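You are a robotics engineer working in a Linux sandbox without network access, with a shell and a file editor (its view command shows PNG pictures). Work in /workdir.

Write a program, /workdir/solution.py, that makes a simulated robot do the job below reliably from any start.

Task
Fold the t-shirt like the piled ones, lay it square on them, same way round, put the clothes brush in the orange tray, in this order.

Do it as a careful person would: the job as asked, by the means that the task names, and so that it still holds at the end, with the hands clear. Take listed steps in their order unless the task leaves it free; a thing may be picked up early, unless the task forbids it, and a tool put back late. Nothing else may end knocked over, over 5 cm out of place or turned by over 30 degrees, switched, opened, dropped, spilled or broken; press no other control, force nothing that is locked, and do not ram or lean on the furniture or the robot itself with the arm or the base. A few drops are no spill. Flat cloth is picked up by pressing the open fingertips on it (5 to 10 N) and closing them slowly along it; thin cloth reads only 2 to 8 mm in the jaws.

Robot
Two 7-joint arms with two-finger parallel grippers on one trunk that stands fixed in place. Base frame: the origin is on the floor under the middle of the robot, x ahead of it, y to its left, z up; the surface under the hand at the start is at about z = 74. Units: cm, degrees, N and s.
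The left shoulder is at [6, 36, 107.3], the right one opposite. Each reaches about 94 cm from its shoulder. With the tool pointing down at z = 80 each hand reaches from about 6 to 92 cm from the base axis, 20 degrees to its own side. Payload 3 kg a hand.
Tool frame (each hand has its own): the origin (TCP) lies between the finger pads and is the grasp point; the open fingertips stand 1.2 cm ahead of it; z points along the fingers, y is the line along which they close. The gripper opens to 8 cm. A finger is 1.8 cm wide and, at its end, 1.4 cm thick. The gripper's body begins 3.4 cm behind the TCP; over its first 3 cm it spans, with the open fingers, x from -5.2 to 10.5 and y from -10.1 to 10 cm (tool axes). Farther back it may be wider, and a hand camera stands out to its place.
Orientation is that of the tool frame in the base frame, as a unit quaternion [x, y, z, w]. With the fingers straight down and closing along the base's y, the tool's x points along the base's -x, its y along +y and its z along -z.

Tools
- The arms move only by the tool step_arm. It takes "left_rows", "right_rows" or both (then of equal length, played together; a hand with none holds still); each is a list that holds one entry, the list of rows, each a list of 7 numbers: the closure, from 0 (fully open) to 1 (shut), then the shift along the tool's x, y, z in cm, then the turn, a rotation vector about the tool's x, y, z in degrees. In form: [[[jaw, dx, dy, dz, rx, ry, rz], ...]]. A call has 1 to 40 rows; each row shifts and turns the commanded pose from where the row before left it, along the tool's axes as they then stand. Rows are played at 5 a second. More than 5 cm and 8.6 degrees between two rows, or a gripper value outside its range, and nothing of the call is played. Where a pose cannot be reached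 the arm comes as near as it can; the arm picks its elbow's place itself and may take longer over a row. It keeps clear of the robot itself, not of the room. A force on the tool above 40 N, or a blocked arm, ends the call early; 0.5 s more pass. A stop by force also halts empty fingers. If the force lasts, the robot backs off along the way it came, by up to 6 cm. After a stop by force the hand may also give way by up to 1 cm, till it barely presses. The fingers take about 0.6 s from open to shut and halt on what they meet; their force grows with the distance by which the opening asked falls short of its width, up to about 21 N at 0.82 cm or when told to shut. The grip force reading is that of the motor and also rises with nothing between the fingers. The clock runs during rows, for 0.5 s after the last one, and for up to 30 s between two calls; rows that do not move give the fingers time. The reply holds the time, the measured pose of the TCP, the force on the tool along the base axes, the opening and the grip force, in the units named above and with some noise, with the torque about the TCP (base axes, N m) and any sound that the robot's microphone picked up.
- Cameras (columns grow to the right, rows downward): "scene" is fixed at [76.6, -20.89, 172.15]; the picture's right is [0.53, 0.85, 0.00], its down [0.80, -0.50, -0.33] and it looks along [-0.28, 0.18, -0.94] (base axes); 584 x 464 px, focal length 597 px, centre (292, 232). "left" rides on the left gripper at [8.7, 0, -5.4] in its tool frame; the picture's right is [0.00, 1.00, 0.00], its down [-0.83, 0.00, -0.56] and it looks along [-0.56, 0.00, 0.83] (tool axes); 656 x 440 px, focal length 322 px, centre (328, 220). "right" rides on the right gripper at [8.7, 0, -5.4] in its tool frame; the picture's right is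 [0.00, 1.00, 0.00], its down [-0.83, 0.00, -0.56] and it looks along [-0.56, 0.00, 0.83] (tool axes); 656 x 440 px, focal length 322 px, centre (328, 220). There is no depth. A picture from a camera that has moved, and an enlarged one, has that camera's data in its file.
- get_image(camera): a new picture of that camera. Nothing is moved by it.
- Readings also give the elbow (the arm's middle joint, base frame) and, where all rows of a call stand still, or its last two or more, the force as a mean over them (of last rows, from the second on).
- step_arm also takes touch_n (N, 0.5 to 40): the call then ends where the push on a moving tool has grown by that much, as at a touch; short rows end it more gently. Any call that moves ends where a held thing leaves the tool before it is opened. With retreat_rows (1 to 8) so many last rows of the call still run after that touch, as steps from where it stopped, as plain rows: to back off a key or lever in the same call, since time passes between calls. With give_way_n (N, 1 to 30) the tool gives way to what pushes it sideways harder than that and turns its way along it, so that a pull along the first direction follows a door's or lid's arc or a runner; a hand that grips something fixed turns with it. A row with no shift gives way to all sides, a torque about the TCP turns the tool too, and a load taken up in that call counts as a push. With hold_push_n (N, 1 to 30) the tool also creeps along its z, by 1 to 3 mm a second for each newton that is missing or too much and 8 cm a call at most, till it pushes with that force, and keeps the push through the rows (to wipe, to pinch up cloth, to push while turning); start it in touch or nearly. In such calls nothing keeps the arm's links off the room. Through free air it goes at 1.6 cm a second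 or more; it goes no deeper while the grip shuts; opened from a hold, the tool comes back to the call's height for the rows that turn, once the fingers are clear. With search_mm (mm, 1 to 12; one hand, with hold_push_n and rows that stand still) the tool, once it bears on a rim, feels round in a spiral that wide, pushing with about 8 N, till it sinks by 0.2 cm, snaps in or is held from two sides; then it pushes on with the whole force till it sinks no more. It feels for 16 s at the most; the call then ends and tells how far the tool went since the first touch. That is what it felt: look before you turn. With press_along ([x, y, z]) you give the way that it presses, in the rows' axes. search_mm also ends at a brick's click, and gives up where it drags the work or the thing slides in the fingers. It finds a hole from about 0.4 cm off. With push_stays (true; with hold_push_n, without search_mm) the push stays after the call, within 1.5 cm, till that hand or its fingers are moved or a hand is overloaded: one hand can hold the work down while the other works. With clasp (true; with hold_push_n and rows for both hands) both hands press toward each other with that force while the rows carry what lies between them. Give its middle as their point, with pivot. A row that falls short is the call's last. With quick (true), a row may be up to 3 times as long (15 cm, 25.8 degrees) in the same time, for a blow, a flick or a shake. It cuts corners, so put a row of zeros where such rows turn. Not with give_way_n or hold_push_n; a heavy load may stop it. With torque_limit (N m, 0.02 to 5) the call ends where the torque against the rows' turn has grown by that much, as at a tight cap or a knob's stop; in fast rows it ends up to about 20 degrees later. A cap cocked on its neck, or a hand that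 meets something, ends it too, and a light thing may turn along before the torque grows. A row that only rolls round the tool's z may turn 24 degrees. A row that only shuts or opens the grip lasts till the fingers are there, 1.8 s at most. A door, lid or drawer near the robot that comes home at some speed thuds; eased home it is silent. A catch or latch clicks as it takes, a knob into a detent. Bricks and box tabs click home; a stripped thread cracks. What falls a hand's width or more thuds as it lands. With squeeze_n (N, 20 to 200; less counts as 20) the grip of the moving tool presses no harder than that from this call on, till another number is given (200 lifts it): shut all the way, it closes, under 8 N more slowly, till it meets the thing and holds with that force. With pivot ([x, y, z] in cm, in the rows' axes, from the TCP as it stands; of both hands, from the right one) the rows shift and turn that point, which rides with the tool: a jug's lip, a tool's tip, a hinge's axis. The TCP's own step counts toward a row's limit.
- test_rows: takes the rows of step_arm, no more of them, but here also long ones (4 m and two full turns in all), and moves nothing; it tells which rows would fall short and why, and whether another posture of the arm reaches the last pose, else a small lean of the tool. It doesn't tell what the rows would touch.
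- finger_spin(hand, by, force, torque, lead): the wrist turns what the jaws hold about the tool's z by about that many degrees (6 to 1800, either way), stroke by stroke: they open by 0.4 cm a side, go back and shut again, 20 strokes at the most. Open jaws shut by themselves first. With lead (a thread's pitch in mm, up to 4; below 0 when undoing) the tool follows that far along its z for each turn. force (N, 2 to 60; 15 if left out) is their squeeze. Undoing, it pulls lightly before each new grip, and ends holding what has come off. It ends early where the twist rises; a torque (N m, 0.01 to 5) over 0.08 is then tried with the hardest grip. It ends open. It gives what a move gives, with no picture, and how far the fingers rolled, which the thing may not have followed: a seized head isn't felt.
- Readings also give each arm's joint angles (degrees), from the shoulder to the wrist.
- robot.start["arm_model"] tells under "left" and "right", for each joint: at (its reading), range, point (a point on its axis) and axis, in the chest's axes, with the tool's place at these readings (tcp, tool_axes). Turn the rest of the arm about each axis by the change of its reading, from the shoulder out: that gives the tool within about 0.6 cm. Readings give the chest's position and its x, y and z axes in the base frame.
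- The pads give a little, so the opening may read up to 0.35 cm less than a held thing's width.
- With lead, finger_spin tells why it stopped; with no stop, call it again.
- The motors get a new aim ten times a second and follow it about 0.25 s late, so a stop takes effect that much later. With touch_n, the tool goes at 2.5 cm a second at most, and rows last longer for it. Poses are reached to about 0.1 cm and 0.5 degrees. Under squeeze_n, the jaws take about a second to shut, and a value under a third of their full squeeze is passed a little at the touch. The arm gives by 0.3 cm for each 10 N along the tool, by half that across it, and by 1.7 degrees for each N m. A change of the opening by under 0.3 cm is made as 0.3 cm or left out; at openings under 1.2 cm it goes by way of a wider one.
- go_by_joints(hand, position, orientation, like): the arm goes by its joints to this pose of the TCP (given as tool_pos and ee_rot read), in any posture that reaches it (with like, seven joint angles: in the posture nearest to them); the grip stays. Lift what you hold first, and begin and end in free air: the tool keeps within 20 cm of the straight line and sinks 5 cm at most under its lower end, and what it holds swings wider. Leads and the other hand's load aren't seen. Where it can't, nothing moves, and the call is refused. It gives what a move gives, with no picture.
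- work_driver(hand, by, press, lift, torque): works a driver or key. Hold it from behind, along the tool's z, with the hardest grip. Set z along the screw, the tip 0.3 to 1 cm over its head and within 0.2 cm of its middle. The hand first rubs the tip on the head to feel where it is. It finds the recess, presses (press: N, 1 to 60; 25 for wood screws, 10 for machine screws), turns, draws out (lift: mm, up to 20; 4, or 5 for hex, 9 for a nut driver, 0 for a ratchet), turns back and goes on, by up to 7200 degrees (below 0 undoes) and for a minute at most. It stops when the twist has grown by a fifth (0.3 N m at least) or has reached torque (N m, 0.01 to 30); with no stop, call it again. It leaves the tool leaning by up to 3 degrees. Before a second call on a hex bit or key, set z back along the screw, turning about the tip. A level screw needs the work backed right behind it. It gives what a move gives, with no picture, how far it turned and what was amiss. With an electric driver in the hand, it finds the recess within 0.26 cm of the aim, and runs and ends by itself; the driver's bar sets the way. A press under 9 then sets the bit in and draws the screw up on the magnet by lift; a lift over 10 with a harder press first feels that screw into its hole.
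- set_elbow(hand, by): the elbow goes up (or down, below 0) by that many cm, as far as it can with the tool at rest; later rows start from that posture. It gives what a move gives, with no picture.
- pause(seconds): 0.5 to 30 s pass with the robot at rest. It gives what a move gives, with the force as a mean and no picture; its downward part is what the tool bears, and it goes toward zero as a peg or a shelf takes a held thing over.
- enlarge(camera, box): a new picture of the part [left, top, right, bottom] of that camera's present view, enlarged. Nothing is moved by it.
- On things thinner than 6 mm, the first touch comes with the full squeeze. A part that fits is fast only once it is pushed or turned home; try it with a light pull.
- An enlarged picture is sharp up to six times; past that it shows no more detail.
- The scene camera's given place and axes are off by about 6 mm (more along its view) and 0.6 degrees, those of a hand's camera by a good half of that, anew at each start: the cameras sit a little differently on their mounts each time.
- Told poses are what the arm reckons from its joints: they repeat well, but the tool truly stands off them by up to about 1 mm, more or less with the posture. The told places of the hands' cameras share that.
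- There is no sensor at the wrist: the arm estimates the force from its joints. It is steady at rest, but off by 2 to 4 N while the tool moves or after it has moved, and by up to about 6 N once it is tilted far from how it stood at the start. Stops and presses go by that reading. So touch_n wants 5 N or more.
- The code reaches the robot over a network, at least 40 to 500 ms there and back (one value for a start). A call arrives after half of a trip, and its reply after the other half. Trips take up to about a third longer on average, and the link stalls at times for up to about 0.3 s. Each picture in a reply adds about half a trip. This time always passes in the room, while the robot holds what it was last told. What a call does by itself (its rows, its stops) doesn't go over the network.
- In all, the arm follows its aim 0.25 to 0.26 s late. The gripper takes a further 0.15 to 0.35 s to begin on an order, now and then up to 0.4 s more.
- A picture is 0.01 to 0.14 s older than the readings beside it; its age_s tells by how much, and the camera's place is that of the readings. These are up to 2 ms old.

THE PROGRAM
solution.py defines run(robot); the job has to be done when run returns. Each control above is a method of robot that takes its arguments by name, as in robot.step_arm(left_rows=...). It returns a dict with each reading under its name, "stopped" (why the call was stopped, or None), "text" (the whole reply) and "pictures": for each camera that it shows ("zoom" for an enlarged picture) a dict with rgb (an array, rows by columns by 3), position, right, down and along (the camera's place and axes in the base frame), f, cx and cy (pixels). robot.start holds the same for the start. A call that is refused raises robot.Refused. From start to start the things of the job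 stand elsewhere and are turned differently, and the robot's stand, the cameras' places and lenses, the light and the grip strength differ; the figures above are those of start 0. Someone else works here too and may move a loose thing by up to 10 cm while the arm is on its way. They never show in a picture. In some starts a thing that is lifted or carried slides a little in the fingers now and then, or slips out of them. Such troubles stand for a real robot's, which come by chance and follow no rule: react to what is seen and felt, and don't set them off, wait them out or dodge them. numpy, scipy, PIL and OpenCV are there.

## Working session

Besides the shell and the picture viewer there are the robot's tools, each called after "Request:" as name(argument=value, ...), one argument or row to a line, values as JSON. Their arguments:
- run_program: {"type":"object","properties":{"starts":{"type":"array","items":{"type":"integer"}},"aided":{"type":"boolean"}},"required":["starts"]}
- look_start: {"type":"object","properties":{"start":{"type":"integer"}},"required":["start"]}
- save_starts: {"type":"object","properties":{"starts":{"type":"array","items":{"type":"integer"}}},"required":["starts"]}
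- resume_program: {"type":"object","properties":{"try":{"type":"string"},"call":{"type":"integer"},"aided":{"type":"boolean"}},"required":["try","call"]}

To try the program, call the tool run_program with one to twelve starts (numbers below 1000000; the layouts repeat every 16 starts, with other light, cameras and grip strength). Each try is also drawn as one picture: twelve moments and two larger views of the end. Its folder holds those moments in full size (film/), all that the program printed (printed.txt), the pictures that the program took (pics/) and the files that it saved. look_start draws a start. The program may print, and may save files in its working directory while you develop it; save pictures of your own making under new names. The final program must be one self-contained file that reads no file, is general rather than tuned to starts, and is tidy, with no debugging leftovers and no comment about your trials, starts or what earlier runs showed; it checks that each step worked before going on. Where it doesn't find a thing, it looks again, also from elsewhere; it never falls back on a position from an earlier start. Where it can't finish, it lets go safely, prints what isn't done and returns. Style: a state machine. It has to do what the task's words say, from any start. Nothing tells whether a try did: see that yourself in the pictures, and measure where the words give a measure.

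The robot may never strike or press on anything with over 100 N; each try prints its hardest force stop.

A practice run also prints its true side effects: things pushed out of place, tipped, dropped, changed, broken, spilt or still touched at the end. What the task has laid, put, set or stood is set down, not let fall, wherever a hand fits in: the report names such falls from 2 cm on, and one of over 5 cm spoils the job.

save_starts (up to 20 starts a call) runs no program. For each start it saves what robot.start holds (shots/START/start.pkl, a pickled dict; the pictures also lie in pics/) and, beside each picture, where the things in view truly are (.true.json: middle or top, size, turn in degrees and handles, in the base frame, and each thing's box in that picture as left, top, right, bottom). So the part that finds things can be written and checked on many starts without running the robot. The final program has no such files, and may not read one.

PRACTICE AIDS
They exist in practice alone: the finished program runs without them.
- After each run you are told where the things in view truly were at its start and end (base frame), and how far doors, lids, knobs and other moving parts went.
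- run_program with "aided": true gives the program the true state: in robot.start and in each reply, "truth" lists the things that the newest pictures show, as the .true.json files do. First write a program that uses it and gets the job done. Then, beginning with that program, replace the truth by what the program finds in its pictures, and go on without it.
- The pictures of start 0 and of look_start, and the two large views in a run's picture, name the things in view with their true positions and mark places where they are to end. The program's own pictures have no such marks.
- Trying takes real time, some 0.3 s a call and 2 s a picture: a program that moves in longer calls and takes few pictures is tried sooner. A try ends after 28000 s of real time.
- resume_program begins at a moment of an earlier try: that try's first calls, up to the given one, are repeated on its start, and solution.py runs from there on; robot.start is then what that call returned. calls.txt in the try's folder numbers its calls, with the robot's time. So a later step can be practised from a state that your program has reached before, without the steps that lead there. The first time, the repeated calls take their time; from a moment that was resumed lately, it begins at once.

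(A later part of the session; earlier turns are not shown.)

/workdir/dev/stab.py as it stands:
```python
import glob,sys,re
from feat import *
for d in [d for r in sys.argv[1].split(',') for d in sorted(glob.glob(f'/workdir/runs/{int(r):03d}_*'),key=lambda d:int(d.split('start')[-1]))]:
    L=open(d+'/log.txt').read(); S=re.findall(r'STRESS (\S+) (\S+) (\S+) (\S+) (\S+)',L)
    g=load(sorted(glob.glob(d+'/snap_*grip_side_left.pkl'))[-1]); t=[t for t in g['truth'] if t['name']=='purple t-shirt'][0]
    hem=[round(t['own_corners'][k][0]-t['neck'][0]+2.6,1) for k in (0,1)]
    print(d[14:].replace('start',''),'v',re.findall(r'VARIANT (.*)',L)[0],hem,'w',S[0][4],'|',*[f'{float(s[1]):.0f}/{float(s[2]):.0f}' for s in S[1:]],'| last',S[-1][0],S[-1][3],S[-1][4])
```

```bash
cd /workdir/dev; cp main.py ../solution.py; python3 stab.py 90
```

```text
090_0 v 0 [2.4, 3.5] w 0.78 | 7/8 9/9 10/10 10/12 11/-0 | last 3 0.0 0.65
090_1 v 1 [5.7, 4.7] w 0.55 | 10/12 10/19 10/26 10/36 11/21 11/19 11/21 11/22 | last 5 0.42 0.51
090_2 v 0 [6.2, 6.1] w 0.48 | 10/9 10/14 11/18 11/25 11/31 12/19 12/20 51/23 | last 5 0.41 0.41
090_3 v 1 [1.0, -0.7] w 0.53 | 12/10 12/16 12/21 12/28 12/18 12/16 12/19 12/30 | last 5 0.28 0.45
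090_4 v 0 [6.5, 6.7] w 1.34 | 7/12 7/20 8/23 8/30 8/19 8/19 8/19 11/19 | last 5 0.45 0.36
090_5 v 1 [4.1, 4.9] w 0.65 | 9/10 9/13 9/20 10/26 44/29 | last 3 0.68 0.54
090_6 v 0 [6.4, 6.7] w 0.65 | 9/9 9/14 9/19 10/24 44/26 | last 3 0.76 0.5
090_7 v 1 [1.1, 2.2] w 0.44 | 12/12 12/21 12/28 12/17 12/36 12/19 12/20 12/21 | last 5 0.55 0.4
090_8 v 0 [5.9, 6.2] w 0.44 | 9/9 9/15 9/20 9/29 10/19 10/18 10/20 52/18 | last 5 0.36 0.39
090_9 v 1 [4.8, 4.5] w 0.73 | 7/8 8/13 43/12 | last 2 0.51 0.68
090_10 v 0 [5.8, 5.7] w 0.71 | 9/11 10/14 43/10 | last 2 0.47 0.68
090_11 v 1 [4.5, 5.6] w 0.46 | 9/5 9/7 9/12 9/20 9/28 9/38 9/20 9/21 | last 5 0.35 0.43
```

```bash
cd /workdir; ls; ls dev; cmp solution.py dev/main.py && echo same; wc solution.py
```

```text
dev
pics
runs
shots
solution.py
start0
tmp
ba.py
brushtest.py
brushview.py
btest.py
build.py
cmp.py
e1.py
e10.py
e11.py
e12.py
e13.py
e14.py
e15.py
e16.py
e17.py
e18.py
e19.py
e2.py
e20.py
e21.py
e22.py
e23.py
e24.py
e25.py
e26.py
e27.py
e28.py
e29.py
e3.py
e30.py
e31.py
e32.py
e4.py
e5.py
e6.py
e7.py
e8.py
e9.py
endview.py
feat.py
final.py
hmap.py
htest.py
lib0.py
main.py
main_v1.py
main_v10.py
main_v11.py
main_v12.py
main_v13.py
main_v14.py
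main_v2.py
main_v3.py
main_v4.py
main_v5.py
main_v6.py
main_v7.py
main_v8.py
main_v9.py
mkres.py
psh.py
ptest.py
r1.py
r2.py
rbuild.py
reg.py
rel.py
relview.py
res_79.json
seattest.py
sheet.py
st.py
stab.py
summ.py
tab.py
tab2.py
tail.py
tr.py
v.py
viz.py
vs.py
vtest.py
x.py
same
 1041  6281 51710 solution.py
```

```bash
cd /workdir; sed -n 1,420p solution.py
```

```text
"""Fold the t-shirt, lay it square on the pile, then put the clothes brush in the tray.

The shirt is lifted by its shoulders and laid down folded in half. Both hands then take it
along one side fold and lay it on the pile in a to-and-fro sweep that turns both sides
under, and one hand smooths it out. The left arm cannot reach the pile, so the pile is slid
near for this and slid back afterwards. Units are cm, degrees and N, in the base frame.
"""
import math
import re
from collections import Counter, namedtuple

import cv2
import numpy as np
from scipy.ndimage import map_coordinates
from scipy.optimize import minimize
from scipy.spatial.transform import Rotation

# The robot.
HANDS = ("left", "right")
SHOULDER = {"left": np.array([6.0, 36.0, 107.3]), "right": np.array([6.0, -36.0, 107.3])}
REST = {"left": np.array([46.0, 36.0, 106.0]), "right": np.array([46.0, -40.0, 106.0])}
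REST_POSTURE = [0, -18, 0, 140, 0, 58, 0]
CAMERA_MOUNT = np.array([8.7, 0.0, -5.4])
SPAN_MIN, SPAN_MAX = 27.0, 69.0  # from shoulder to wrist

# The table, and the parts of it where the cameras begin to search.
TABLE = 74.0
LEFT_PART, MIDDLE_PART, RIGHT_PART = (np.array([x, y, TABLE]) for x, y in ((52, 20), (35, -30), (54, -76)))

# Half of the flat shirt's top edge, as (depth behind the collar's points, distance from the middle).
SEAM = np.array([(2.6, 0), (2.4, 3), (2.0, 5), (1.3, 6.5), (0, 7.8), (1.7, 9), (2.3, 10),
                 (4.0, 14), (5.7, 18), (6.6, 20), (7.85, 22)])
SHIRT_LENGTH, SHIRT_HALF_WIDTH = 68.5, 24.5
PRINT_DEPTH = 22.5  # from the collar's points to the middle of the print
# Half of a piled shirt's outline, as (distance toward the collar, distance from the middle).
PILED = np.array([(-18.2, 0), (-18.2, 5), (-17.6, 12.5), (-16.5, 13.7), (13.5, 13.8), (14.7, 13),
                  (15.3, 10), (17.1, 7), (15.9, 4), (15.7, 0)])
PILE_LENGTH, PILE_WIDTH, PILE_TOP = 37.2, 28.6, TABLE + 5.9
BRUSH_SIZE = (11.0, 3.8, 3.6)
TRAY_SIZE = (18.0, 11.0, 3.5)

# Folding in half.
FOLDED_LENGTH = 36.0
SHOULDER_GRIP = (9.1, 22.0)  # depth behind the collar's points, distance from the middle
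HEM_LANDING, HEM_DRAG, HEM_DEPTH = 5.4, 16.0, 5.6  # measured from where the collar is to lie

# Turning the sides under.
SIDE_FOLD = 12.2  # from the shirt's middle to the line along which it is held
SEAM_GRIP, FOLD_GRIP = (4.4, 8.0), (2.4, 6.0)  # distance from that line's end, opening of the fingers
STRETCH, SPREAD, SKEW = 1.0, 4.0, 1.5  # the held line: pull at each end, lean of the tools along it, its slope
# The sweep over the pile: shift toward its collars, distance from its right side, height over it,
# turn of the held line, and the lean of the left and right tools.
SWEEP = [(2.6, 23.0, 48.2, -30.0, 35, 0),
         (2.6, 15.0, 42.2, -1.0, 57, -8),
         (2.6, 12.0, 36.2, 0.0, 52, -4),
         (2.6, 2.1, 25.7, 0.0, 50, 10),
         (2.1, 8.8, 20.6, 0.0, 45, 20),
         (1.2, 16.5, 12.5, -1.0, 40, 30),
         (0.4, 23.1, 6.0, -2.5, 40, 40),
         (0.1, 25.2, 3.5, -2.5, 40, 40)]
STATION_TURN, STATION_X = -3.5, (51.5, 54.0)  # how the pile stands when both arms can sweep over it

# Smoothing. Spots are given as (distance toward the collar, distance to the left) from the pile's middle.
THICK_SPOTS = [(0, -4), (-5, -6), (-10, -8)]
RIM_SPOTS = [(11, -11), (0, -11), (-11, -11), (-12, -4), (-12, 4), (-11, 11), (0, 11), (11, 11)]
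# Both sides and the folded end: the way outward, the span in which the edge should lie, the stroke per cm outside it.
EDGES = [(90, (14.2, 14.8), 1.7), (-90, (13.7, 14.5), 1.7), (180, (0, 18.7), 1.0)]
TOLERANCE = 2.5

FOLD, STOW = "fold the t-shirt neatly and lay it square on the pile", "put the brush in the tray"
RETURN_PILE, RETURN_TRAY = "put the pile back", "put the tray back"

Place = namedtuple("Place", "at turn")
HalfFold = namedtuple("HalfFold", "seam_end fold_end length askew")


class Trouble(Exception):
    """A step that cannot be completed."""


# ---------------------------------------------------------------- geometry

def unit(bearing):
    return np.array([math.cos(math.radians(bearing)), math.sin(math.radians(bearing)), 0.0])


def bearing_of(vector):
    return math.degrees(math.atan2(vector[1], vector[0]))


def wrap(angle, period=360.0):
    return (angle + period / 2) % period - period / 2


def level(point, z):
    return np.array([point[0], point[1], z], float)


def apart(a, b):
    return math.hypot(a[0] - b[0], a[1] - b[1])


def matches(place, other, distance, angle):
    """Whether two places of an oblong thing differ by less than this distance and angle."""
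    return apart(place.at, other.at) < distance and abs(wrap(place.turn - other.turn, 180)) < angle


def covers(place, size, point, margin=0.0):
    """Whether an oblong of this length and width, with a margin round it, covers the point."""
    return all(abs((point - place.at) @ unit(place.turn + 90 * k)) < size[k] / 2 + margin for k in (0, 1))


def spot(place, ahead, left, z):
    """The point at these distances ahead of and to the left of a place, at height z."""
    return level(place.at + ahead * unit(place.turn) + left * unit(place.turn + 90), z)


def leaning(toward, by):
    """The turn that leans the fingertips of a hanging tool toward a bearing."""
    return Rotation.from_rotvec(unit(toward - 90) * math.radians(by))


def tool(yaw, lean=0.0, toward=None):
    """A hanging tool. At yaw 0 it closes along y and has its camera on the robot's side."""
    hanging = Rotation.from_euler("yz", [180, yaw], degrees=True)
    return leaning(yaw if toward is None else toward, lean) * hanging


def arm_span(hand, point, turn):
    """How far the arm has to stretch from shoulder to wrist for this pose."""
    axis = turn.apply([0, 0, 1])
    wrist = point - 20.7 * axis - SHOULDER[hand]
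    along = wrist @ axis
    return math.hypot(along, math.sqrt(max(wrist @ wrist - along ** 2, 0)) - 8.8)


def within_reach(hand, point, turn):
    """The pose, with the tool leaned just enough for the arm to take it."""
    outward = bearing_of(point - SHOULDER[hand])
    if arm_span(hand, point, turn) < SPAN_MIN:
        turns = [turn * Rotation.from_euler("y", by, degrees=True) for by in range(26)]
    else:
        turns = [leaning(outward, by) * turn for by in range(70)]
    for candidate in turns:
        if SPAN_MIN <= arm_span(hand, point, candidate) <= SPAN_MAX:
            return point, candidate
    return point, turns[-1]


def viewpoint(hand, target, height, yaw):
    """A pose whose camera sees the target clear of the fingers, from as steeply above as can be."""
    for back in range(3, 70, 2):
        turn = tool(yaw, math.degrees(math.atan2(back, height)) - 23)
        point = target + [0, 0, height] - back * unit(yaw) - turn.apply(CAMERA_MOUNT)
        if arm_span(hand, point, turn) < SPAN_MAX - 2:
            break
    return point, turn


# ---------------------------------------------------------------- vision

def solid(mask):
    """The patches of a mask, each filled out to its convex hull."""
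    mask = cv2.morphologyEx(mask.astype(np.uint8), cv2.MORPH_CLOSE, np.ones((3, 3)))
    filled = np.zeros(mask.shape, np.float32)
    for contour in cv2.findContours(mask, cv2.RETR_EXTERNAL, cv2.CHAIN_APPROX_SIMPLE)[0]:
        cv2.fillConvexPoly(filled, cv2.convexHull(contour), 1.0)
    return filled


class View:
    """One picture, with its colours measured against the bare table's."""

    def __init__(self, picture):
        self.picture = picture
        self.light = np.log(cv2.GaussianBlur(picture["rgb"].astype(np.float32), (0, 0), 0.8) + 8)
        green = self.light[..., 1]
        red, blue = self.light[..., 0] - green, self.light[..., 2] - green
        plain = (red + blue < 0.22) & (np.abs(red - blue) < 0.45)
        if plain.any():
            plain &= green >= np.median(green[plain])
            red, green, blue = (channel - np.median(channel[plain]) for channel in (red, green, blue))
        purple = np.where(blue > 0.03, red + blue, 0)
        full = np.median(purple[purple > 0.25]) if (purple > 0.25).any() else 1.0
        self.cloth = np.clip((purple / full - 0.2) / 0.6, 0, 1)
        orange = (red > 0.36) & (blue < -0.2)
        fringe = cv2.dilate(orange.astype(np.uint8), np.ones((5, 5))) > 0
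        wood = (red > 0.02) & (blue < -0.14) & (red + blue < 0) & ~fringe
        bristles = (green < -0.65) & (red < 0.3) & (blue < 0.05) & ~fringe
        self.orange, self.wood, self.upturned = solid(orange), solid(wood), solid(wood | bristles)

    def sample(self, layer, points):
        """The layer's values where these points of the room appear; 0 outside the picture."""
        camera = self.picture
        rays = np.asarray(points, float) - camera["position"]
        scale = camera["f"] / np.maximum(rays @ camera["along"], 1e-3)
        column = camera["cx"] - 0.5 + scale * (rays @ camera["right"])
        row = camera["cy"] - 0.5 + scale * (rays @ camera["down"])
        return map_coordinates(layer, [row, column], order=1)

    def footprint(self, layer, x, y, heights):
        """How surely a body of this colour stands over (x, y) at all these heights."""
        x, y = np.broadcast_arrays(x, y)
        return np.min([self.sample(layer, np.stack([x, y, np.full(x.shape, z)], -1)) for z in heights], axis=0)

    def cloth_ends(self, start, heading, limit):
        """Distance from start, which lies on cloth, to where the cloth ends in this direction."""
        steps = np.arange(0, limit, 0.1)
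        bare = self.sample(self.cloth, start + steps[:, None] * unit(heading)) < 0.5
        bare = np.convolve(bare, np.ones(8), "valid") > 7.5
        return steps[np.argmax(bare)] if bare.any() else limit


def fit_outline(view, half, heights, around, within, turns):
    """The place where a mirrored outline best parts cloth from table, and how well it does (0 to 1)."""
    line = np.vstack([half[:0:-1] * [1, -1], half]) @ [1, 1j]
    run_up = np.r_[0, np.cumsum(np.abs(np.diff(line)))]
    line = np.interp(np.arange(0, run_up[-1], 0.8), run_up, line)
    inward = -1j * np.diff(line) / np.abs(np.diff(line))
    line = (line[1:] + line[:-1]) / 2

    def score(x, y, turn, gap, every=1):
        sides = np.array([line + gap * inward, line - gap * inward])[:, ::every]
        points = np.asarray(x + 1j * y)[..., None, None] + sides * np.exp(1j * math.radians(turn))
        cloth = view.footprint(view.cloth, points.real, points.imag, heights).mean(-1)
        return cloth[..., 0] - cloth[..., 1]

    x, y = np.meshgrid(*[np.arange(c - within, c + within + 0.1) for c in around[:2]])
    coarse = np.array([score(x, y, turn, 1.3, 3) for turn in turns])
    k, i, j = np.unravel_index(coarse.argmax(), coarse.shape)
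    best = np.array([x[i, j], y[i, j], turns[k]], float)
    best = minimize(lambda p: -sum(score(*p, gap) for gap in (0.15, 0.4, 0.8, 1.3)), best, method="Nelder-Mead",
                    options={"initial_simplex": best + np.vstack([np.zeros(3), np.diag([0.8, 0.8, 3.0])]),
                             "xatol": 0.02, "fatol": 0.002}).x
    return Place(level(best, 0), best[2]), float(score(*best, 1.0))


def find_collar(view, around, within):
    """The middle between the collar's points of the loose shirt, turned toward its hem."""
    place, quality = fit_outline(view, SEAM, [TABLE + 0.25], around, within, np.arange(-36, 37, 4))
    return place if quality > 0.8 else None


def find_pile(view, around, within, top=PILE_TOP - 0.6, least=0.6):
    """The pile's middle, turned toward its collars."""
    place, quality = fit_outline(view, PILED, [TABLE + 1, top], around, within, np.arange(-36, 37, 4))
    return place if quality > least else None


def find_print(view, around):
    """The middle of the white print on the chest of a shirt that lies about here."""
    x, y = np.meshgrid(around[0] + np.arange(-18, 18, 0.2), around[1] + np.arange(-18, 18, 0.2))
    green, cloth = (view.footprint(layer, x, y, [around[2]]) for layer in (view.light[..., 1], view.cloth))
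    if (cloth > 0.6).mean() < 0.2:
        return None
    shirt = cv2.morphologyEx((cloth > 0.6).astype(np.uint8), cv2.MORPH_CLOSE, np.ones((15, 15)))
    white = np.clip(green - np.median(green[cloth > 0.6]) - 0.2, 0, 0.3) * (cloth < 0.8)
    white *= cv2.erode(shirt, np.ones((7, 7)))
    middle = around
    for _ in range(6):
        weight = white * (np.hypot(x - middle[0], y - middle[1]) < 9)
        if weight.sum() < 25:
            return None
        middle = np.array([np.average(x, weights=weight), np.average(y, weights=weight), 0])
    return middle


def find_half_fold(view, around):
    """The shirt folded in half, with both ends of the line where its right side is to be turned under."""
    mark = find_print(view, level(around + [PRINT_DEPTH, 0, 0], TABLE + 0.9))
    if mark is None:
        return None
    collar = Place(mark - [PRINT_DEPTH, 0, 0], 0.0)
    seam = np.interp(SIDE_FOLD, SEAM[:, 1], SEAM[:, 0])
    length = 29 + view.cloth_ends(spot(collar, 29, -SIDE_FOLD, TABLE + 1.2), 0, 18)
    side = 15 + view.cloth_ends(spot(collar, length - 3.5, -15, TABLE + 0.8), -90, 16)
    seam_end = spot(collar, seam, -SIDE_FOLD, 0)
    fold_end = spot(collar, length, -SIDE_FOLD - np.clip(side - SHIRT_HALF_WIDTH, -3, 3), 0)
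    right, left = (view.cloth_ends(spot(collar, 8, across, TABLE + 0.4), 180, 10) for across in (-15, 15))
    return HalfFold(seam_end, fold_end, apart(seam_end, fold_end) + seam, np.clip(right - left, -1.5, 1.5))


def find_box(view, layer, heights, size, slack):
    """The place of the patch of this colour, seen whole, that best fits a length and width."""
    cell = 0.2
    y, x = np.meshgrid(np.arange(-40, 80, cell), np.arange(12, 100, cell))
    mask = (view.footprint(layer, x, y, heights) > 0.5).astype(np.uint8)
    disc = cv2.getStructuringElement(cv2.MORPH_ELLIPSE, (5, 5))
    mask = cv2.morphologyEx(mask, cv2.MORPH_OPEN, disc)
    seen = (view.footprint(np.ones_like(layer), x, y, heights) > 0.5).astype(np.uint8)
    seen = cv2.erode(seen, disc, borderValue=0)
    best, least = None, slack
    for contour in cv2.findContours(mask, cv2.RETR_EXTERNAL, cv2.CHAIN_APPROX_NONE)[0]:
        corners = cv2.boxPoints(cv2.minAreaRect(contour))[:, ::-1] * cell + [x[0, 0], y[0, 0]]
        short, long = sorted(np.diff(corners[:3], axis=0), key=np.linalg.norm)
        misfit = max(abs(np.linalg.norm(long) - size[0]), abs(np.linalg.norm(short) - size[1]))
        if misfit < least and seen[contour[:, 0, 1], contour[:, 0, 0]].all():
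            best, least = Place(level(corners.mean(0), 0), wrap(bearing_of(long), 180)), misfit
    return best


def find_brush(view, foot=TABLE):
    """The brush with its wooden back up, or else rolled over."""
    top = foot + BRUSH_SIZE[2] - 0.2
    return (find_box(view, view.wood, [foot + 2.2, top], BRUSH_SIZE, 2.6)
            or find_box(view, view.upturned, [foot + 0.3, top], BRUSH_SIZE, 1.6))


def find_tray(view):
    return find_box(view, view.orange, [TABLE + 1.5, TABLE + TRAY_SIZE[2]], TRAY_SIZE, 3.0)


def centred(view, grasp, heading):
    """Whether half of the gripped brush juts out from the grasp point in this direction."""
    steps = np.arange(0, 9, 0.1)
    wood = view.sample(view.wood, grasp + steps[:, None] * unit(heading)) > 0.5
    return abs(steps[wood].max(initial=0) - BRUSH_SIZE[0] / 2) < 1.8


def same_seat(before, after):
    """Whether the held brush covers the same part of two pictures from the hand that holds it."""
    middle = round(before.picture["cx"])
    first, second = (view.wood[:, middle - 90:middle + 90] > 0.5 for view in (before, after))
    return (first & second).sum() >= 0.8 * (first | second).sum()


def find_table_edge(view, collar):
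    """The x of the table's near edge: the first straight line between the collar and the robot."""
    x, y = np.meshgrid(collar.at[0] - np.arange(0.5, 10, 0.1), collar.at[1] + np.arange(-24, 25.0))
    strip = np.array([view.footprint(view.light[..., c], x, y, [TABLE]) for c in range(3)])
    step = np.abs(np.median(strip[..., 6:] - strip[..., :-6], axis=1)).sum(0)
    if step.max() < 0.06:
        return collar.at[0] - 1
    first = np.argmax(step > 0.06)
    return x[0, first + np.argmax(step[first:first + 8]) + 3]


def squaring_stroke(view, pile, along, across):
    """The stroke over this spot of the laid shirt that takes the edges near it to those of the pile."""
    offset = 0.85 * (spot(pile, along, across, 0) - pile.at)
    middle, stroke = level(pile.at + offset, PILE_TOP + 1.5), np.zeros(3)
    for outward, span, gain in EDGES:
        heading = pile.turn + outward
        inside = offset @ unit(heading)
        if inside > 9:
            ends = [view.cloth_ends(middle + k * unit(heading + 90), heading, 14) for k in range(-4, 5)]
            edge = inside + np.percentile(ends, 75)
            stroke += np.clip(gain * (np.clip(edge, *span) - edge), -2, 2) * unit(heading)
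    return stroke


def overhang(view, pile):
    """How far the cloth seen from above reaches past the pile's sides and ends."""
    top = PILE_TOP + 1.5
    probes = [(spot(pile, along, side * 11, top), pile.turn + side * 90, PILE_WIDTH / 2 - 11)
              for side in (1, -1) for along in range(-16, 17, 2)]
    probes += [(spot(pile, end * 12, across, top), pile.turn + 90 - end * 90, PILE_LENGTH / 2 - 12)
               for end in (1, -1) for across in range(-12, 13, 2)]
    return max(view.cloth_ends(start, heading, 20) - inside for start, heading, inside in probes)


# ---------------------------------------------------------------- motion

class Arms:
    """Both arms, driven through way points given as (position, orientation) in the base frame."""

    def __init__(self, robot):
        self.robot, self.now = robot, robot.start
        self.closure = dict.fromkeys(HANDS, 0.0)

    def order(self, control, **arguments):
        """Call a control and keep fresh readings. Tells whether the call went through."""
        try:
            self.now = getattr(self.robot, control)(**arguments)
        except self.robot.Refused:
            self.now = self.robot.pause(seconds=0.5)
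            return False
        return True

    def at(self, hand):
        return np.array(self.now[hand + "_tool_pos"], float)

    def turn(self, hand):
        return Rotation.from_quat(self.now[hand + "_ee_rot"])

    def width(self, hand):
        return self.now[hand + "_grip_width"]

    def rows(self, ways, step):
        """Rows through the way points for each hand, and the way point that each row leads to."""
        last = {hand: (self.at(hand), self.turn(hand)) for hand in ways}
        rows, leads_to = {hand: [] for hand in ways}, []
        for index, goals in enumerate(zip(*ways.values())):
            legs = {hand: (goal[0] - last[hand][0], (last[hand][1].inv() * goal[1]).as_rotvec(degrees=True))
                    for hand, goal in zip(ways, goals)}
            count = max(math.ceil(max(np.linalg.norm(shift) / step, np.linalg.norm(spin) / 8.4, 1))
                        for shift, spin in legs.values())
            for hand, (shift, spin) in legs.items():
                for k in range(count):
                    axes = last[hand][1] * Rotation.from_rotvec(spin * k / count, degrees=True)
                    rows[hand].append([self.closure[hand], *(axes.inv().apply(shift) / count).tolist(),
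                                       *(spin / count).tolist()])
            last = dict(zip(ways, goals))
            leads_to += [index] * count
        return rows, leads_to

    def move(self, step=4.9, touch=None, **ways):
        """Go through the way points at `step` cm a row. Tells whether the last one was reached unhindered."""
        options = {"touch_n": touch} if touch else {}
        for _ in range(12):
            rows, leads_to = self.rows(ways, step)
            if self.order("step_arm", **{hand + "_rows": [r[:40]] for hand, r in rows.items()}, **options):
                if self.now["stopped"]:
                    return False
                short = re.search(r"out of reach[^\n]*?row (\d+)", self.now["text"])
                played = int(short.group(1)) if short else 40
                if played >= len(leads_to) or short and leads_to[played - 1] == leads_to[-1]:
                    break
                going_on = leads_to[played - 1] + 1 if short else leads_to[played]
            else:
```

```bash
cd /workdir; sed -n 420,760p solution.py
```

```text
            else:
                going_on = np.argmin(sum(np.linalg.norm([point - self.at(hand) for point, _ in way], axis=1)
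                                         for hand, way in ways.items()))
            ways = {hand: way[going_on:] for hand, way in ways.items()}
        return all(np.linalg.norm(self.at(hand) - way[-1][0]) < 1.5 for hand, way in ways.items())

    def must_move(self, step=4.9, **ways):
        if not self.move(step, **ways):
            raise Trouble(self.now["stopped"] or "a pose was out of reach")

    def shift(self, step=4.9, **offsets):
        """Move by a list of offsets from the present position, without turning."""
        return self.move(step, **{hand: [(self.at(hand) + offset, self.turn(hand)) for offset in way]
                                  for hand, way in offsets.items()})

    def set_opening(self, **openings):
        """The opening that the fingers take with the next move."""
        self.closure.update({hand: 1 - opening / 8 for hand, opening in openings.items()})

    def grip(self, **openings):
        self.set_opening(**openings)
        self.order("step_arm", **{hand + "_rows": [[[self.closure[hand]] + [0] * 6]] for hand in openings})

    def lower(self, **poses):
        """Bring the fingertips down to these poses, slowly at the last."""
        self.must_move(3, **{hand: [(level(point, TABLE + 3.4), turn)] for hand, (point, turn) in poses.items()})
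        self.move(0.5, **{hand: [pose] for hand, pose in poses.items()})

    def pinch(self, drifts, **options):
        """Shut the fingertips slowly along the cloth that they press on, each hand drifting by a vector."""
        goals = {hand: self.at(hand) + drift for hand, drift in drifts.items()}
        for _ in range(3):
            rows = {}
            for hand, goal in goals.items():
                shift = (self.turn(hand).inv().apply(level(goal - self.at(hand), 0)) / 8).tolist()
                first, *closing = np.linspace(self.closure[hand], 1, 9).tolist()
                rows[hand + "_rows"] = [[[first] + [0] * 6] + [[c, *shift, 0, 0, 0] for c in closing] + [[1] + [0] * 6]]
            self.order("step_arm", **rows, **options)
            if not self.now["stopped"] or max(map(self.width, goals)) < 1:
                break
            self.set_opening(**{hand: min(self.width(hand), 8) for hand in goals})
        self.set_opening(**dict.fromkeys(goals, 0))

    def rise(self, *hands, z=TABLE + 24):
        low = {hand: [[0, 0, z - self.at(hand)[2]]] for hand in hands if self.at(hand)[2] < z - 1}
        if low:
            self.shift(**low)

    def rest(self, *hands):
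        """Bring empty hands up and out of the way, open and in the arms' plain posture."""
        self.rise(*hands)
        for hand in hands:
            if not self.order("go_by_joints", hand=hand, position=REST[hand].tolist(), orientation=[0, 1, 0, 0],
                              like=REST_POSTURE):
                self.move(**{hand: [(REST[hand], tool(0))]})

    def picture(self, hand):
        return View(self.robot.get_image(camera=hand)["pictures"][hand])

    def look(self, hand, target, height=52, yaw=0):
        self.rise(hand)
        self.set_opening(**{hand: 8})
        self.move(**{hand: [viewpoint(hand, target, height, yaw)]})
        return self.picture(hand)

    def search(self, hand, what, find, target, yaw=0):
        """Look for a thing at the target, then from other places around it."""
        for offset in ((0, 0, 0), (-9, 0, 3), (6, -12, 3), (6, 12, 3), (14, 0, 0)):
            found = find(self.look(hand, target + offset, yaw=yaw))
            if found is not None:
                return found
        raise Trouble(f"the {what} was not found")


# ---------------------------------------------------------------- the job

class Job:
    """The state machine. Each state does one step, checks it and returns the state to go on with."""

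    def __init__(self, robot):
        self.arms = Arms(robot)
        self.visits, self.troubles = Counter(), Counter()
        self.undone = [FOLD, STOW]
        self.last_steps = []
        self.collar = self.landing = self.half = self.brush = self.parking = None
        self.tray = self.tray_home = self.pile = self.pile_home = None
        self.shear, self.laid = 0.0, False

    def work(self):
        """Run the states. One in trouble lets go and has a second try, unless it was holding the shirt."""
        state = self.survey
        while state is not None:
            name = state.__name__
            self.visits[name] += 1
            try:
                if self.visits[name] > (14 if state in (self.clear_brush, self.stow_brush, self.check_brush) else 8):
                    raise Trouble("too many attempts")
                state = state()
            except (Trouble, self.arms.robot.Refused) as trouble:
                print(f"Trouble in {name}: {trouble}")
                self.let_go()
                self.troubles[name] += 1
                if self.troubles[name] > 1 or state in (self.fold_in_half, self.meet_hem, self.lay_on_pile):
                    state = self.wind_up()
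        self.arms.rest(*HANDS)
        print("Not done: " + "; ".join(self.undone) if self.undone else "The job is done.")

    def owe(self, task, state):
        """Note a task for the end, and the state that does it. The one noted last is done first."""
        if task not in self.undone:
            self.undone.append(task)
        if state not in self.last_steps:
            self.last_steps.append(state)

    def done(self, task):
        self.undone.remove(task)
        return self.wind_up()

    def wind_up(self):
        return self.last_steps.pop() if self.last_steps else None

    def let_go(self):
        """Set down whatever is held, open the fingers and take the hands clear."""
        arms = self.arms
        holding = [hand for hand in HANDS if arms.closure[hand] == 1]
        if holding:
            floor = PILE_TOP + 2.5 if any(self.over_pile(arms.at(hand)) for hand in holding) else TABLE + 2.4
            drop = min(arms.at(hand)[2] for hand in holding) - floor
            if drop > 0:
                arms.move(3, touch=8, **{hand: [(arms.at(hand) - [0, 0, drop], arms.turn(hand))] for hand in holding})
            arms.grip(**{hand: min(arms.width(hand) + 3, 8) for hand in holding})
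            arms.set_opening(**dict.fromkeys(holding, 8))
        arms.rest(*HANDS)

    def over_pile(self, point):
        return self.pile is not None and apart(point, self.pile.at) < 26

    # -- looking round, and making room

    def survey(self):
        """Find the shirt and the tray, and choose where to fold the one and to park the brush."""
        arms = self.arms
        arms.rest(*HANDS)
        self.collar = self.locate_collar(MIDDLE_PART)
        edge = find_table_edge(arms.picture("right"), self.collar)
        self.locate_tray()
        self.tray_home, (x, y, _) = self.tray, self.tray.at
        self.landing = Place(level([max(edge - 0.3, 28), min(y - 0.5, 10.5)], 0), 0.0)
        self.parking = Place(level([max(x + 4, self.landing.at[0] + 43), y + 19], 0), 90.0)
        self.owe(STOW, self.stow_brush)
        return self.clear_brush

    def locate_collar(self, around):
        return self.arms.search("right", "t-shirt's collar", lambda view: find_collar(view, around, 22), around)

    def locate_tray(self):
        around = LEFT_PART if self.tray is None else self.tray.at
        self.tray = self.arms.search("left", "tray", find_tray, level(around, TABLE))

    def locate_brush(self):
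        around = LEFT_PART if self.brush is None else self.brush.at
        self.brush = self.arms.search("left", "brush", find_brush, level(around, TABLE))

    def clear_brush(self):
        """The shirt is folded where the brush lies, so the brush waits beside the tray."""
        self.locate_brush()
        if apart(self.brush.at, self.parking.at) < 4:
            return self.clear_tray
        round_the_tray = level([min(self.brush.at[0], self.tray.at[0] - 14), self.parking.at[1]], 0)
        self.carry_brush(self.parking, via=round_the_tray)
        return self.clear_brush

    def clear_tray(self):
        """The shirt folded in half needs more room than there is in front of the tray."""
        self.locate_tray()
        home = self.tray_home
        aside = Place(level([max(home.at[0], self.landing.at[0] + 45), home.at[1]], 0), home.turn)
        if matches(self.tray, aside, 1.5, 8):
            self.arms.rest("left")
            return self.grip_shoulders
        self.owe(RETURN_TRAY, self.return_tray)
        self.slide_tray(aside)
        return self.clear_tray

    def return_tray(self):
        self.locate_tray()
        if matches(self.tray, self.tray_home, 1.5, 8):
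            return self.done(RETURN_TRAY)
        self.slide_tray(self.tray_home)
        return self.return_tray

    def slide_tray(self, goal):
        """Take the tray by its near wall, or by an end if the brush is in the way, and slide it to the goal."""
        arms = self.arms

        def at_wall(place, side, height):
            across = wrap(place.turn + 90, 180)
            wall = place.at - (TRAY_SIZE[0 if side else 1] / 2 - 0.2) * unit(across + side)
            return within_reach("left", level(wall, TABLE + height), tool(across if side else across - 90))

        def room(side):
            wall, _ = at_wall(self.tray, side, 0)
            return min(5, *(apart(wall, spot(self.brush, along, 0, 0)) for along in (-3.6, 0, 3.6)))

        side = max((0, -90, 90), key=room)
        arms.set_opening(left=2.6)
        arms.must_move(left=[at_wall(self.tray, side, 20), at_wall(self.tray, side, 6)])
        if arms.move(2, touch=9, left=[at_wall(self.tray, side, 2.8)]):
            arms.grip(left=0)
            arms.move(1.5, left=[at_wall(goal, side, 2.9)])
            arms.grip(left=2.6)
        arms.rise("left")

    def over_tray(self, point, margin):
        """Whether a brush at this point, lying along the tray, comes within the margin of it or over it."""
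        return covers(self.tray, np.add(TRAY_SIZE, BRUSH_SIZE), point, margin)

    # -- the brush

    def carry_brush(self, goal, via=None):
        """Set the brush down at the goal. From too near for the left arm, the right one brings it part way."""
        arms, hand = self.arms, "left"
        if arm_span("left", level(self.brush.at, TABLE + 2.2), tool(0)) < SPAN_MIN:
            hand, goal, via = "right", Place(level([44, self.brush.at[1]], 0), self.brush.turn), None
            arms.rest("left")
            arms.move(left=[(REST["left"] + [0, 26, 4], tool(0))])
        if self.pick_brush(hand):
            steady = self.move_brush(hand, goal, via)
            if not steady and self.holds_brush(hand) and self.over_tray(arms.at(hand), 0):
                arms.shift(3.5, **{hand: [[0, 0, 5], level(self.parking.at - arms.at(hand), 5)]})
            if self.holds_brush(hand):
                floor = TABLE + (0.4 if self.over_tray(arms.at(hand), -3) else 0)
                arms.move(1, touch=7, **{hand: [(level(arms.at(hand), floor + 2.0), arms.turn(hand))]})
            self.brush = Place(level(arms.at(hand), 0), goal.turn)
        arms.grip(**{hand: 5.8})
        arms.rise(hand)
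        if hand == "right":
            arms.rest("right")

    def brush_ends(self):
        return [spot(self.brush, end * BRUSH_SIZE[0] / 2, 0, 0) for end in (1, -1)]

    def brush_on_tray(self):
        """Whether the brush is in the tray or on its rim, where it may be lying aslant."""
        return any(covers(self.tray, TRAY_SIZE, point, 0.8) for point in (self.brush.at, *self.brush_ends()))

    def brush_beside_tray(self):
        """Whether the brush lies outside the tray, too close to it for a finger to go between."""
        fingers = [spot(self.brush, 0, across, 0) for across in (-4.1, 4.1)]
        return (not covers(self.tray, TRAY_SIZE, self.brush.at)
                and any(covers(self.tray, TRAY_SIZE, finger, 1.1) for finger in fingers))

    def pick_brush(self, hand):
        """Look once more from close above, in case the brush has been moved, and grip it across its middle."""
        arms = self.arms
        arms.set_opening(**{hand: 6.8})
        for _ in range(4):
            middle = bearing_of(self.brush.at - SHOULDER[hand]) + (-15 if hand == "left" else 0)
            turn = tool(middle + wrap(self.brush.turn - middle, 180))
            arms.must_move(**{hand: [within_reach(hand, level(self.brush.at, z), turn) for z in (98, TABLE + 12)]})
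            seen = find_brush(arms.picture(hand))
            if seen is None and self.brush_on_tray():
                break
            if seen is None:
                return False
            still = matches(seen, self.brush, 1.5, 6)
            self.brush = seen
            if still:
                break
        if hand == "left" and arm_span(hand, level(self.brush.at, TABLE + 2.2), turn) < SPAN_MIN - 1:
            return False
        if self.brush_beside_tray():
            across = unit(self.tray.turn + 90)
            away = math.copysign(7.5, (self.tray.at - self.brush.at) @ across) * across
            self.slide_tray(Place(self.tray.at + away, self.tray.turn))
            self.locate_tray()
            return False
        arms.move(**{hand: [within_reach(hand, level(self.brush.at, TABLE + 7), turn)]})
        down = arms.move(2, touch=9, **{hand: [within_reach(hand, level(self.brush.at, TABLE + 2.2), turn)]})
        if down or self.brush_on_tray():
            arms.grip(**{hand: 0})
        return self.holds_brush(hand)

    def holds_brush(self, hand):
        """Whether the jaws hold the brush, by its back or by the narrower bristles."""
        return -1.0 < self.arms.width(hand) - BRUSH_SIZE[1] < 0.25

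    def move_brush(self, hand, goal, via):
        """Carry the brush low to above the goal. Tells whether it sat in the middle of the jaws all the way."""
        arms, start = self.arms, self.arms.at(hand)
        yaw = bearing_of(arms.turn(hand).apply([-1, 0, 0]))
        gripped = arms.picture(hand)
        if not centred(gripped, start, yaw + 180) and not self.brush_on_tray():
            return False
        spin = wrap(goal.turn - yaw, 180)
        corners = np.array([start, *([] if via is None else [via]), goal.at])[:, :2] @ [1, 1j]
        run_up = np.r_[0, np.cumsum(np.abs(np.diff(corners)))]
        shares = np.linspace(0, 1, 2 + int(run_up[-1] / 3.4))
        points = [np.array([p.real, p.imag, 0]) for p in np.interp(shares * run_up[-1], run_up, corners)]
        near = [self.over_tray(point, 4.5 if share < 0.5 else 1.5) for point, share in zip(points, shares)]
        lifts = [4.8 if any(near[max(k - 1, 0):k + 2]) else 1.5 for k in range(len(points))]
        way = [within_reach(hand, level(point, start[2] + lift), tool(yaw + spin * min(2 * share, 1)))
               for point, lift, share in zip(points, lifts, shares)]
        for leg in (way[:1], way[1:]):
            if not arms.move(3.5, **{hand: leg}) or not self.holds_brush(hand):
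                return False
            if not same_seat(gripped, arms.picture(hand)):
                return False
        return True

    def stow_brush(self):
        self.locate_tray()
        self.locate_brush()
        self.carry_brush(self.tray)
        return self.check_brush

    def check_brush(self):
        """See that both ends of the brush are inside the tray, and that the tray is in its place."""
        view = self.arms.look("left", level(self.tray.at, TABLE), height=36)
        tray, brush = find_tray(view), find_brush(view, TABLE + 0.4)
        if tray is None or brush is None:
            return self.stow_brush
        self.brush = brush
        if not all(covers(tray, TRAY_SIZE, end) for end in self.brush_ends()):
            return self.stow_brush
        if not matches(tray, self.tray_home, 3.5, 20):
            self.owe(RETURN_TRAY, self.return_tray)
        return self.done(STOW)

    # -- folding the shirt in half

    def grip_shoulders(self):
        """Pinch both shoulders, after a close look that the seams are still where they were seen."""
        arms = self.arms
        self.collar = self.locate_collar(level(self.collar.at + [4, 0, 0], TABLE))
        depth, across = SHOULDER_GRIP
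        poses = {hand: within_reach(hand, spot(self.collar, depth, side * across, TABLE + 1.35),
                                    tool(self.collar.turn - side * 25))
                 for hand, side in zip(HANDS, (1, -1))}
        arms.set_opening(left=4.8, right=4.8)
        arms.must_move(**{hand: [(level(point, TABLE + 14), turn)] for hand, (point, turn) in poses.items()})
```

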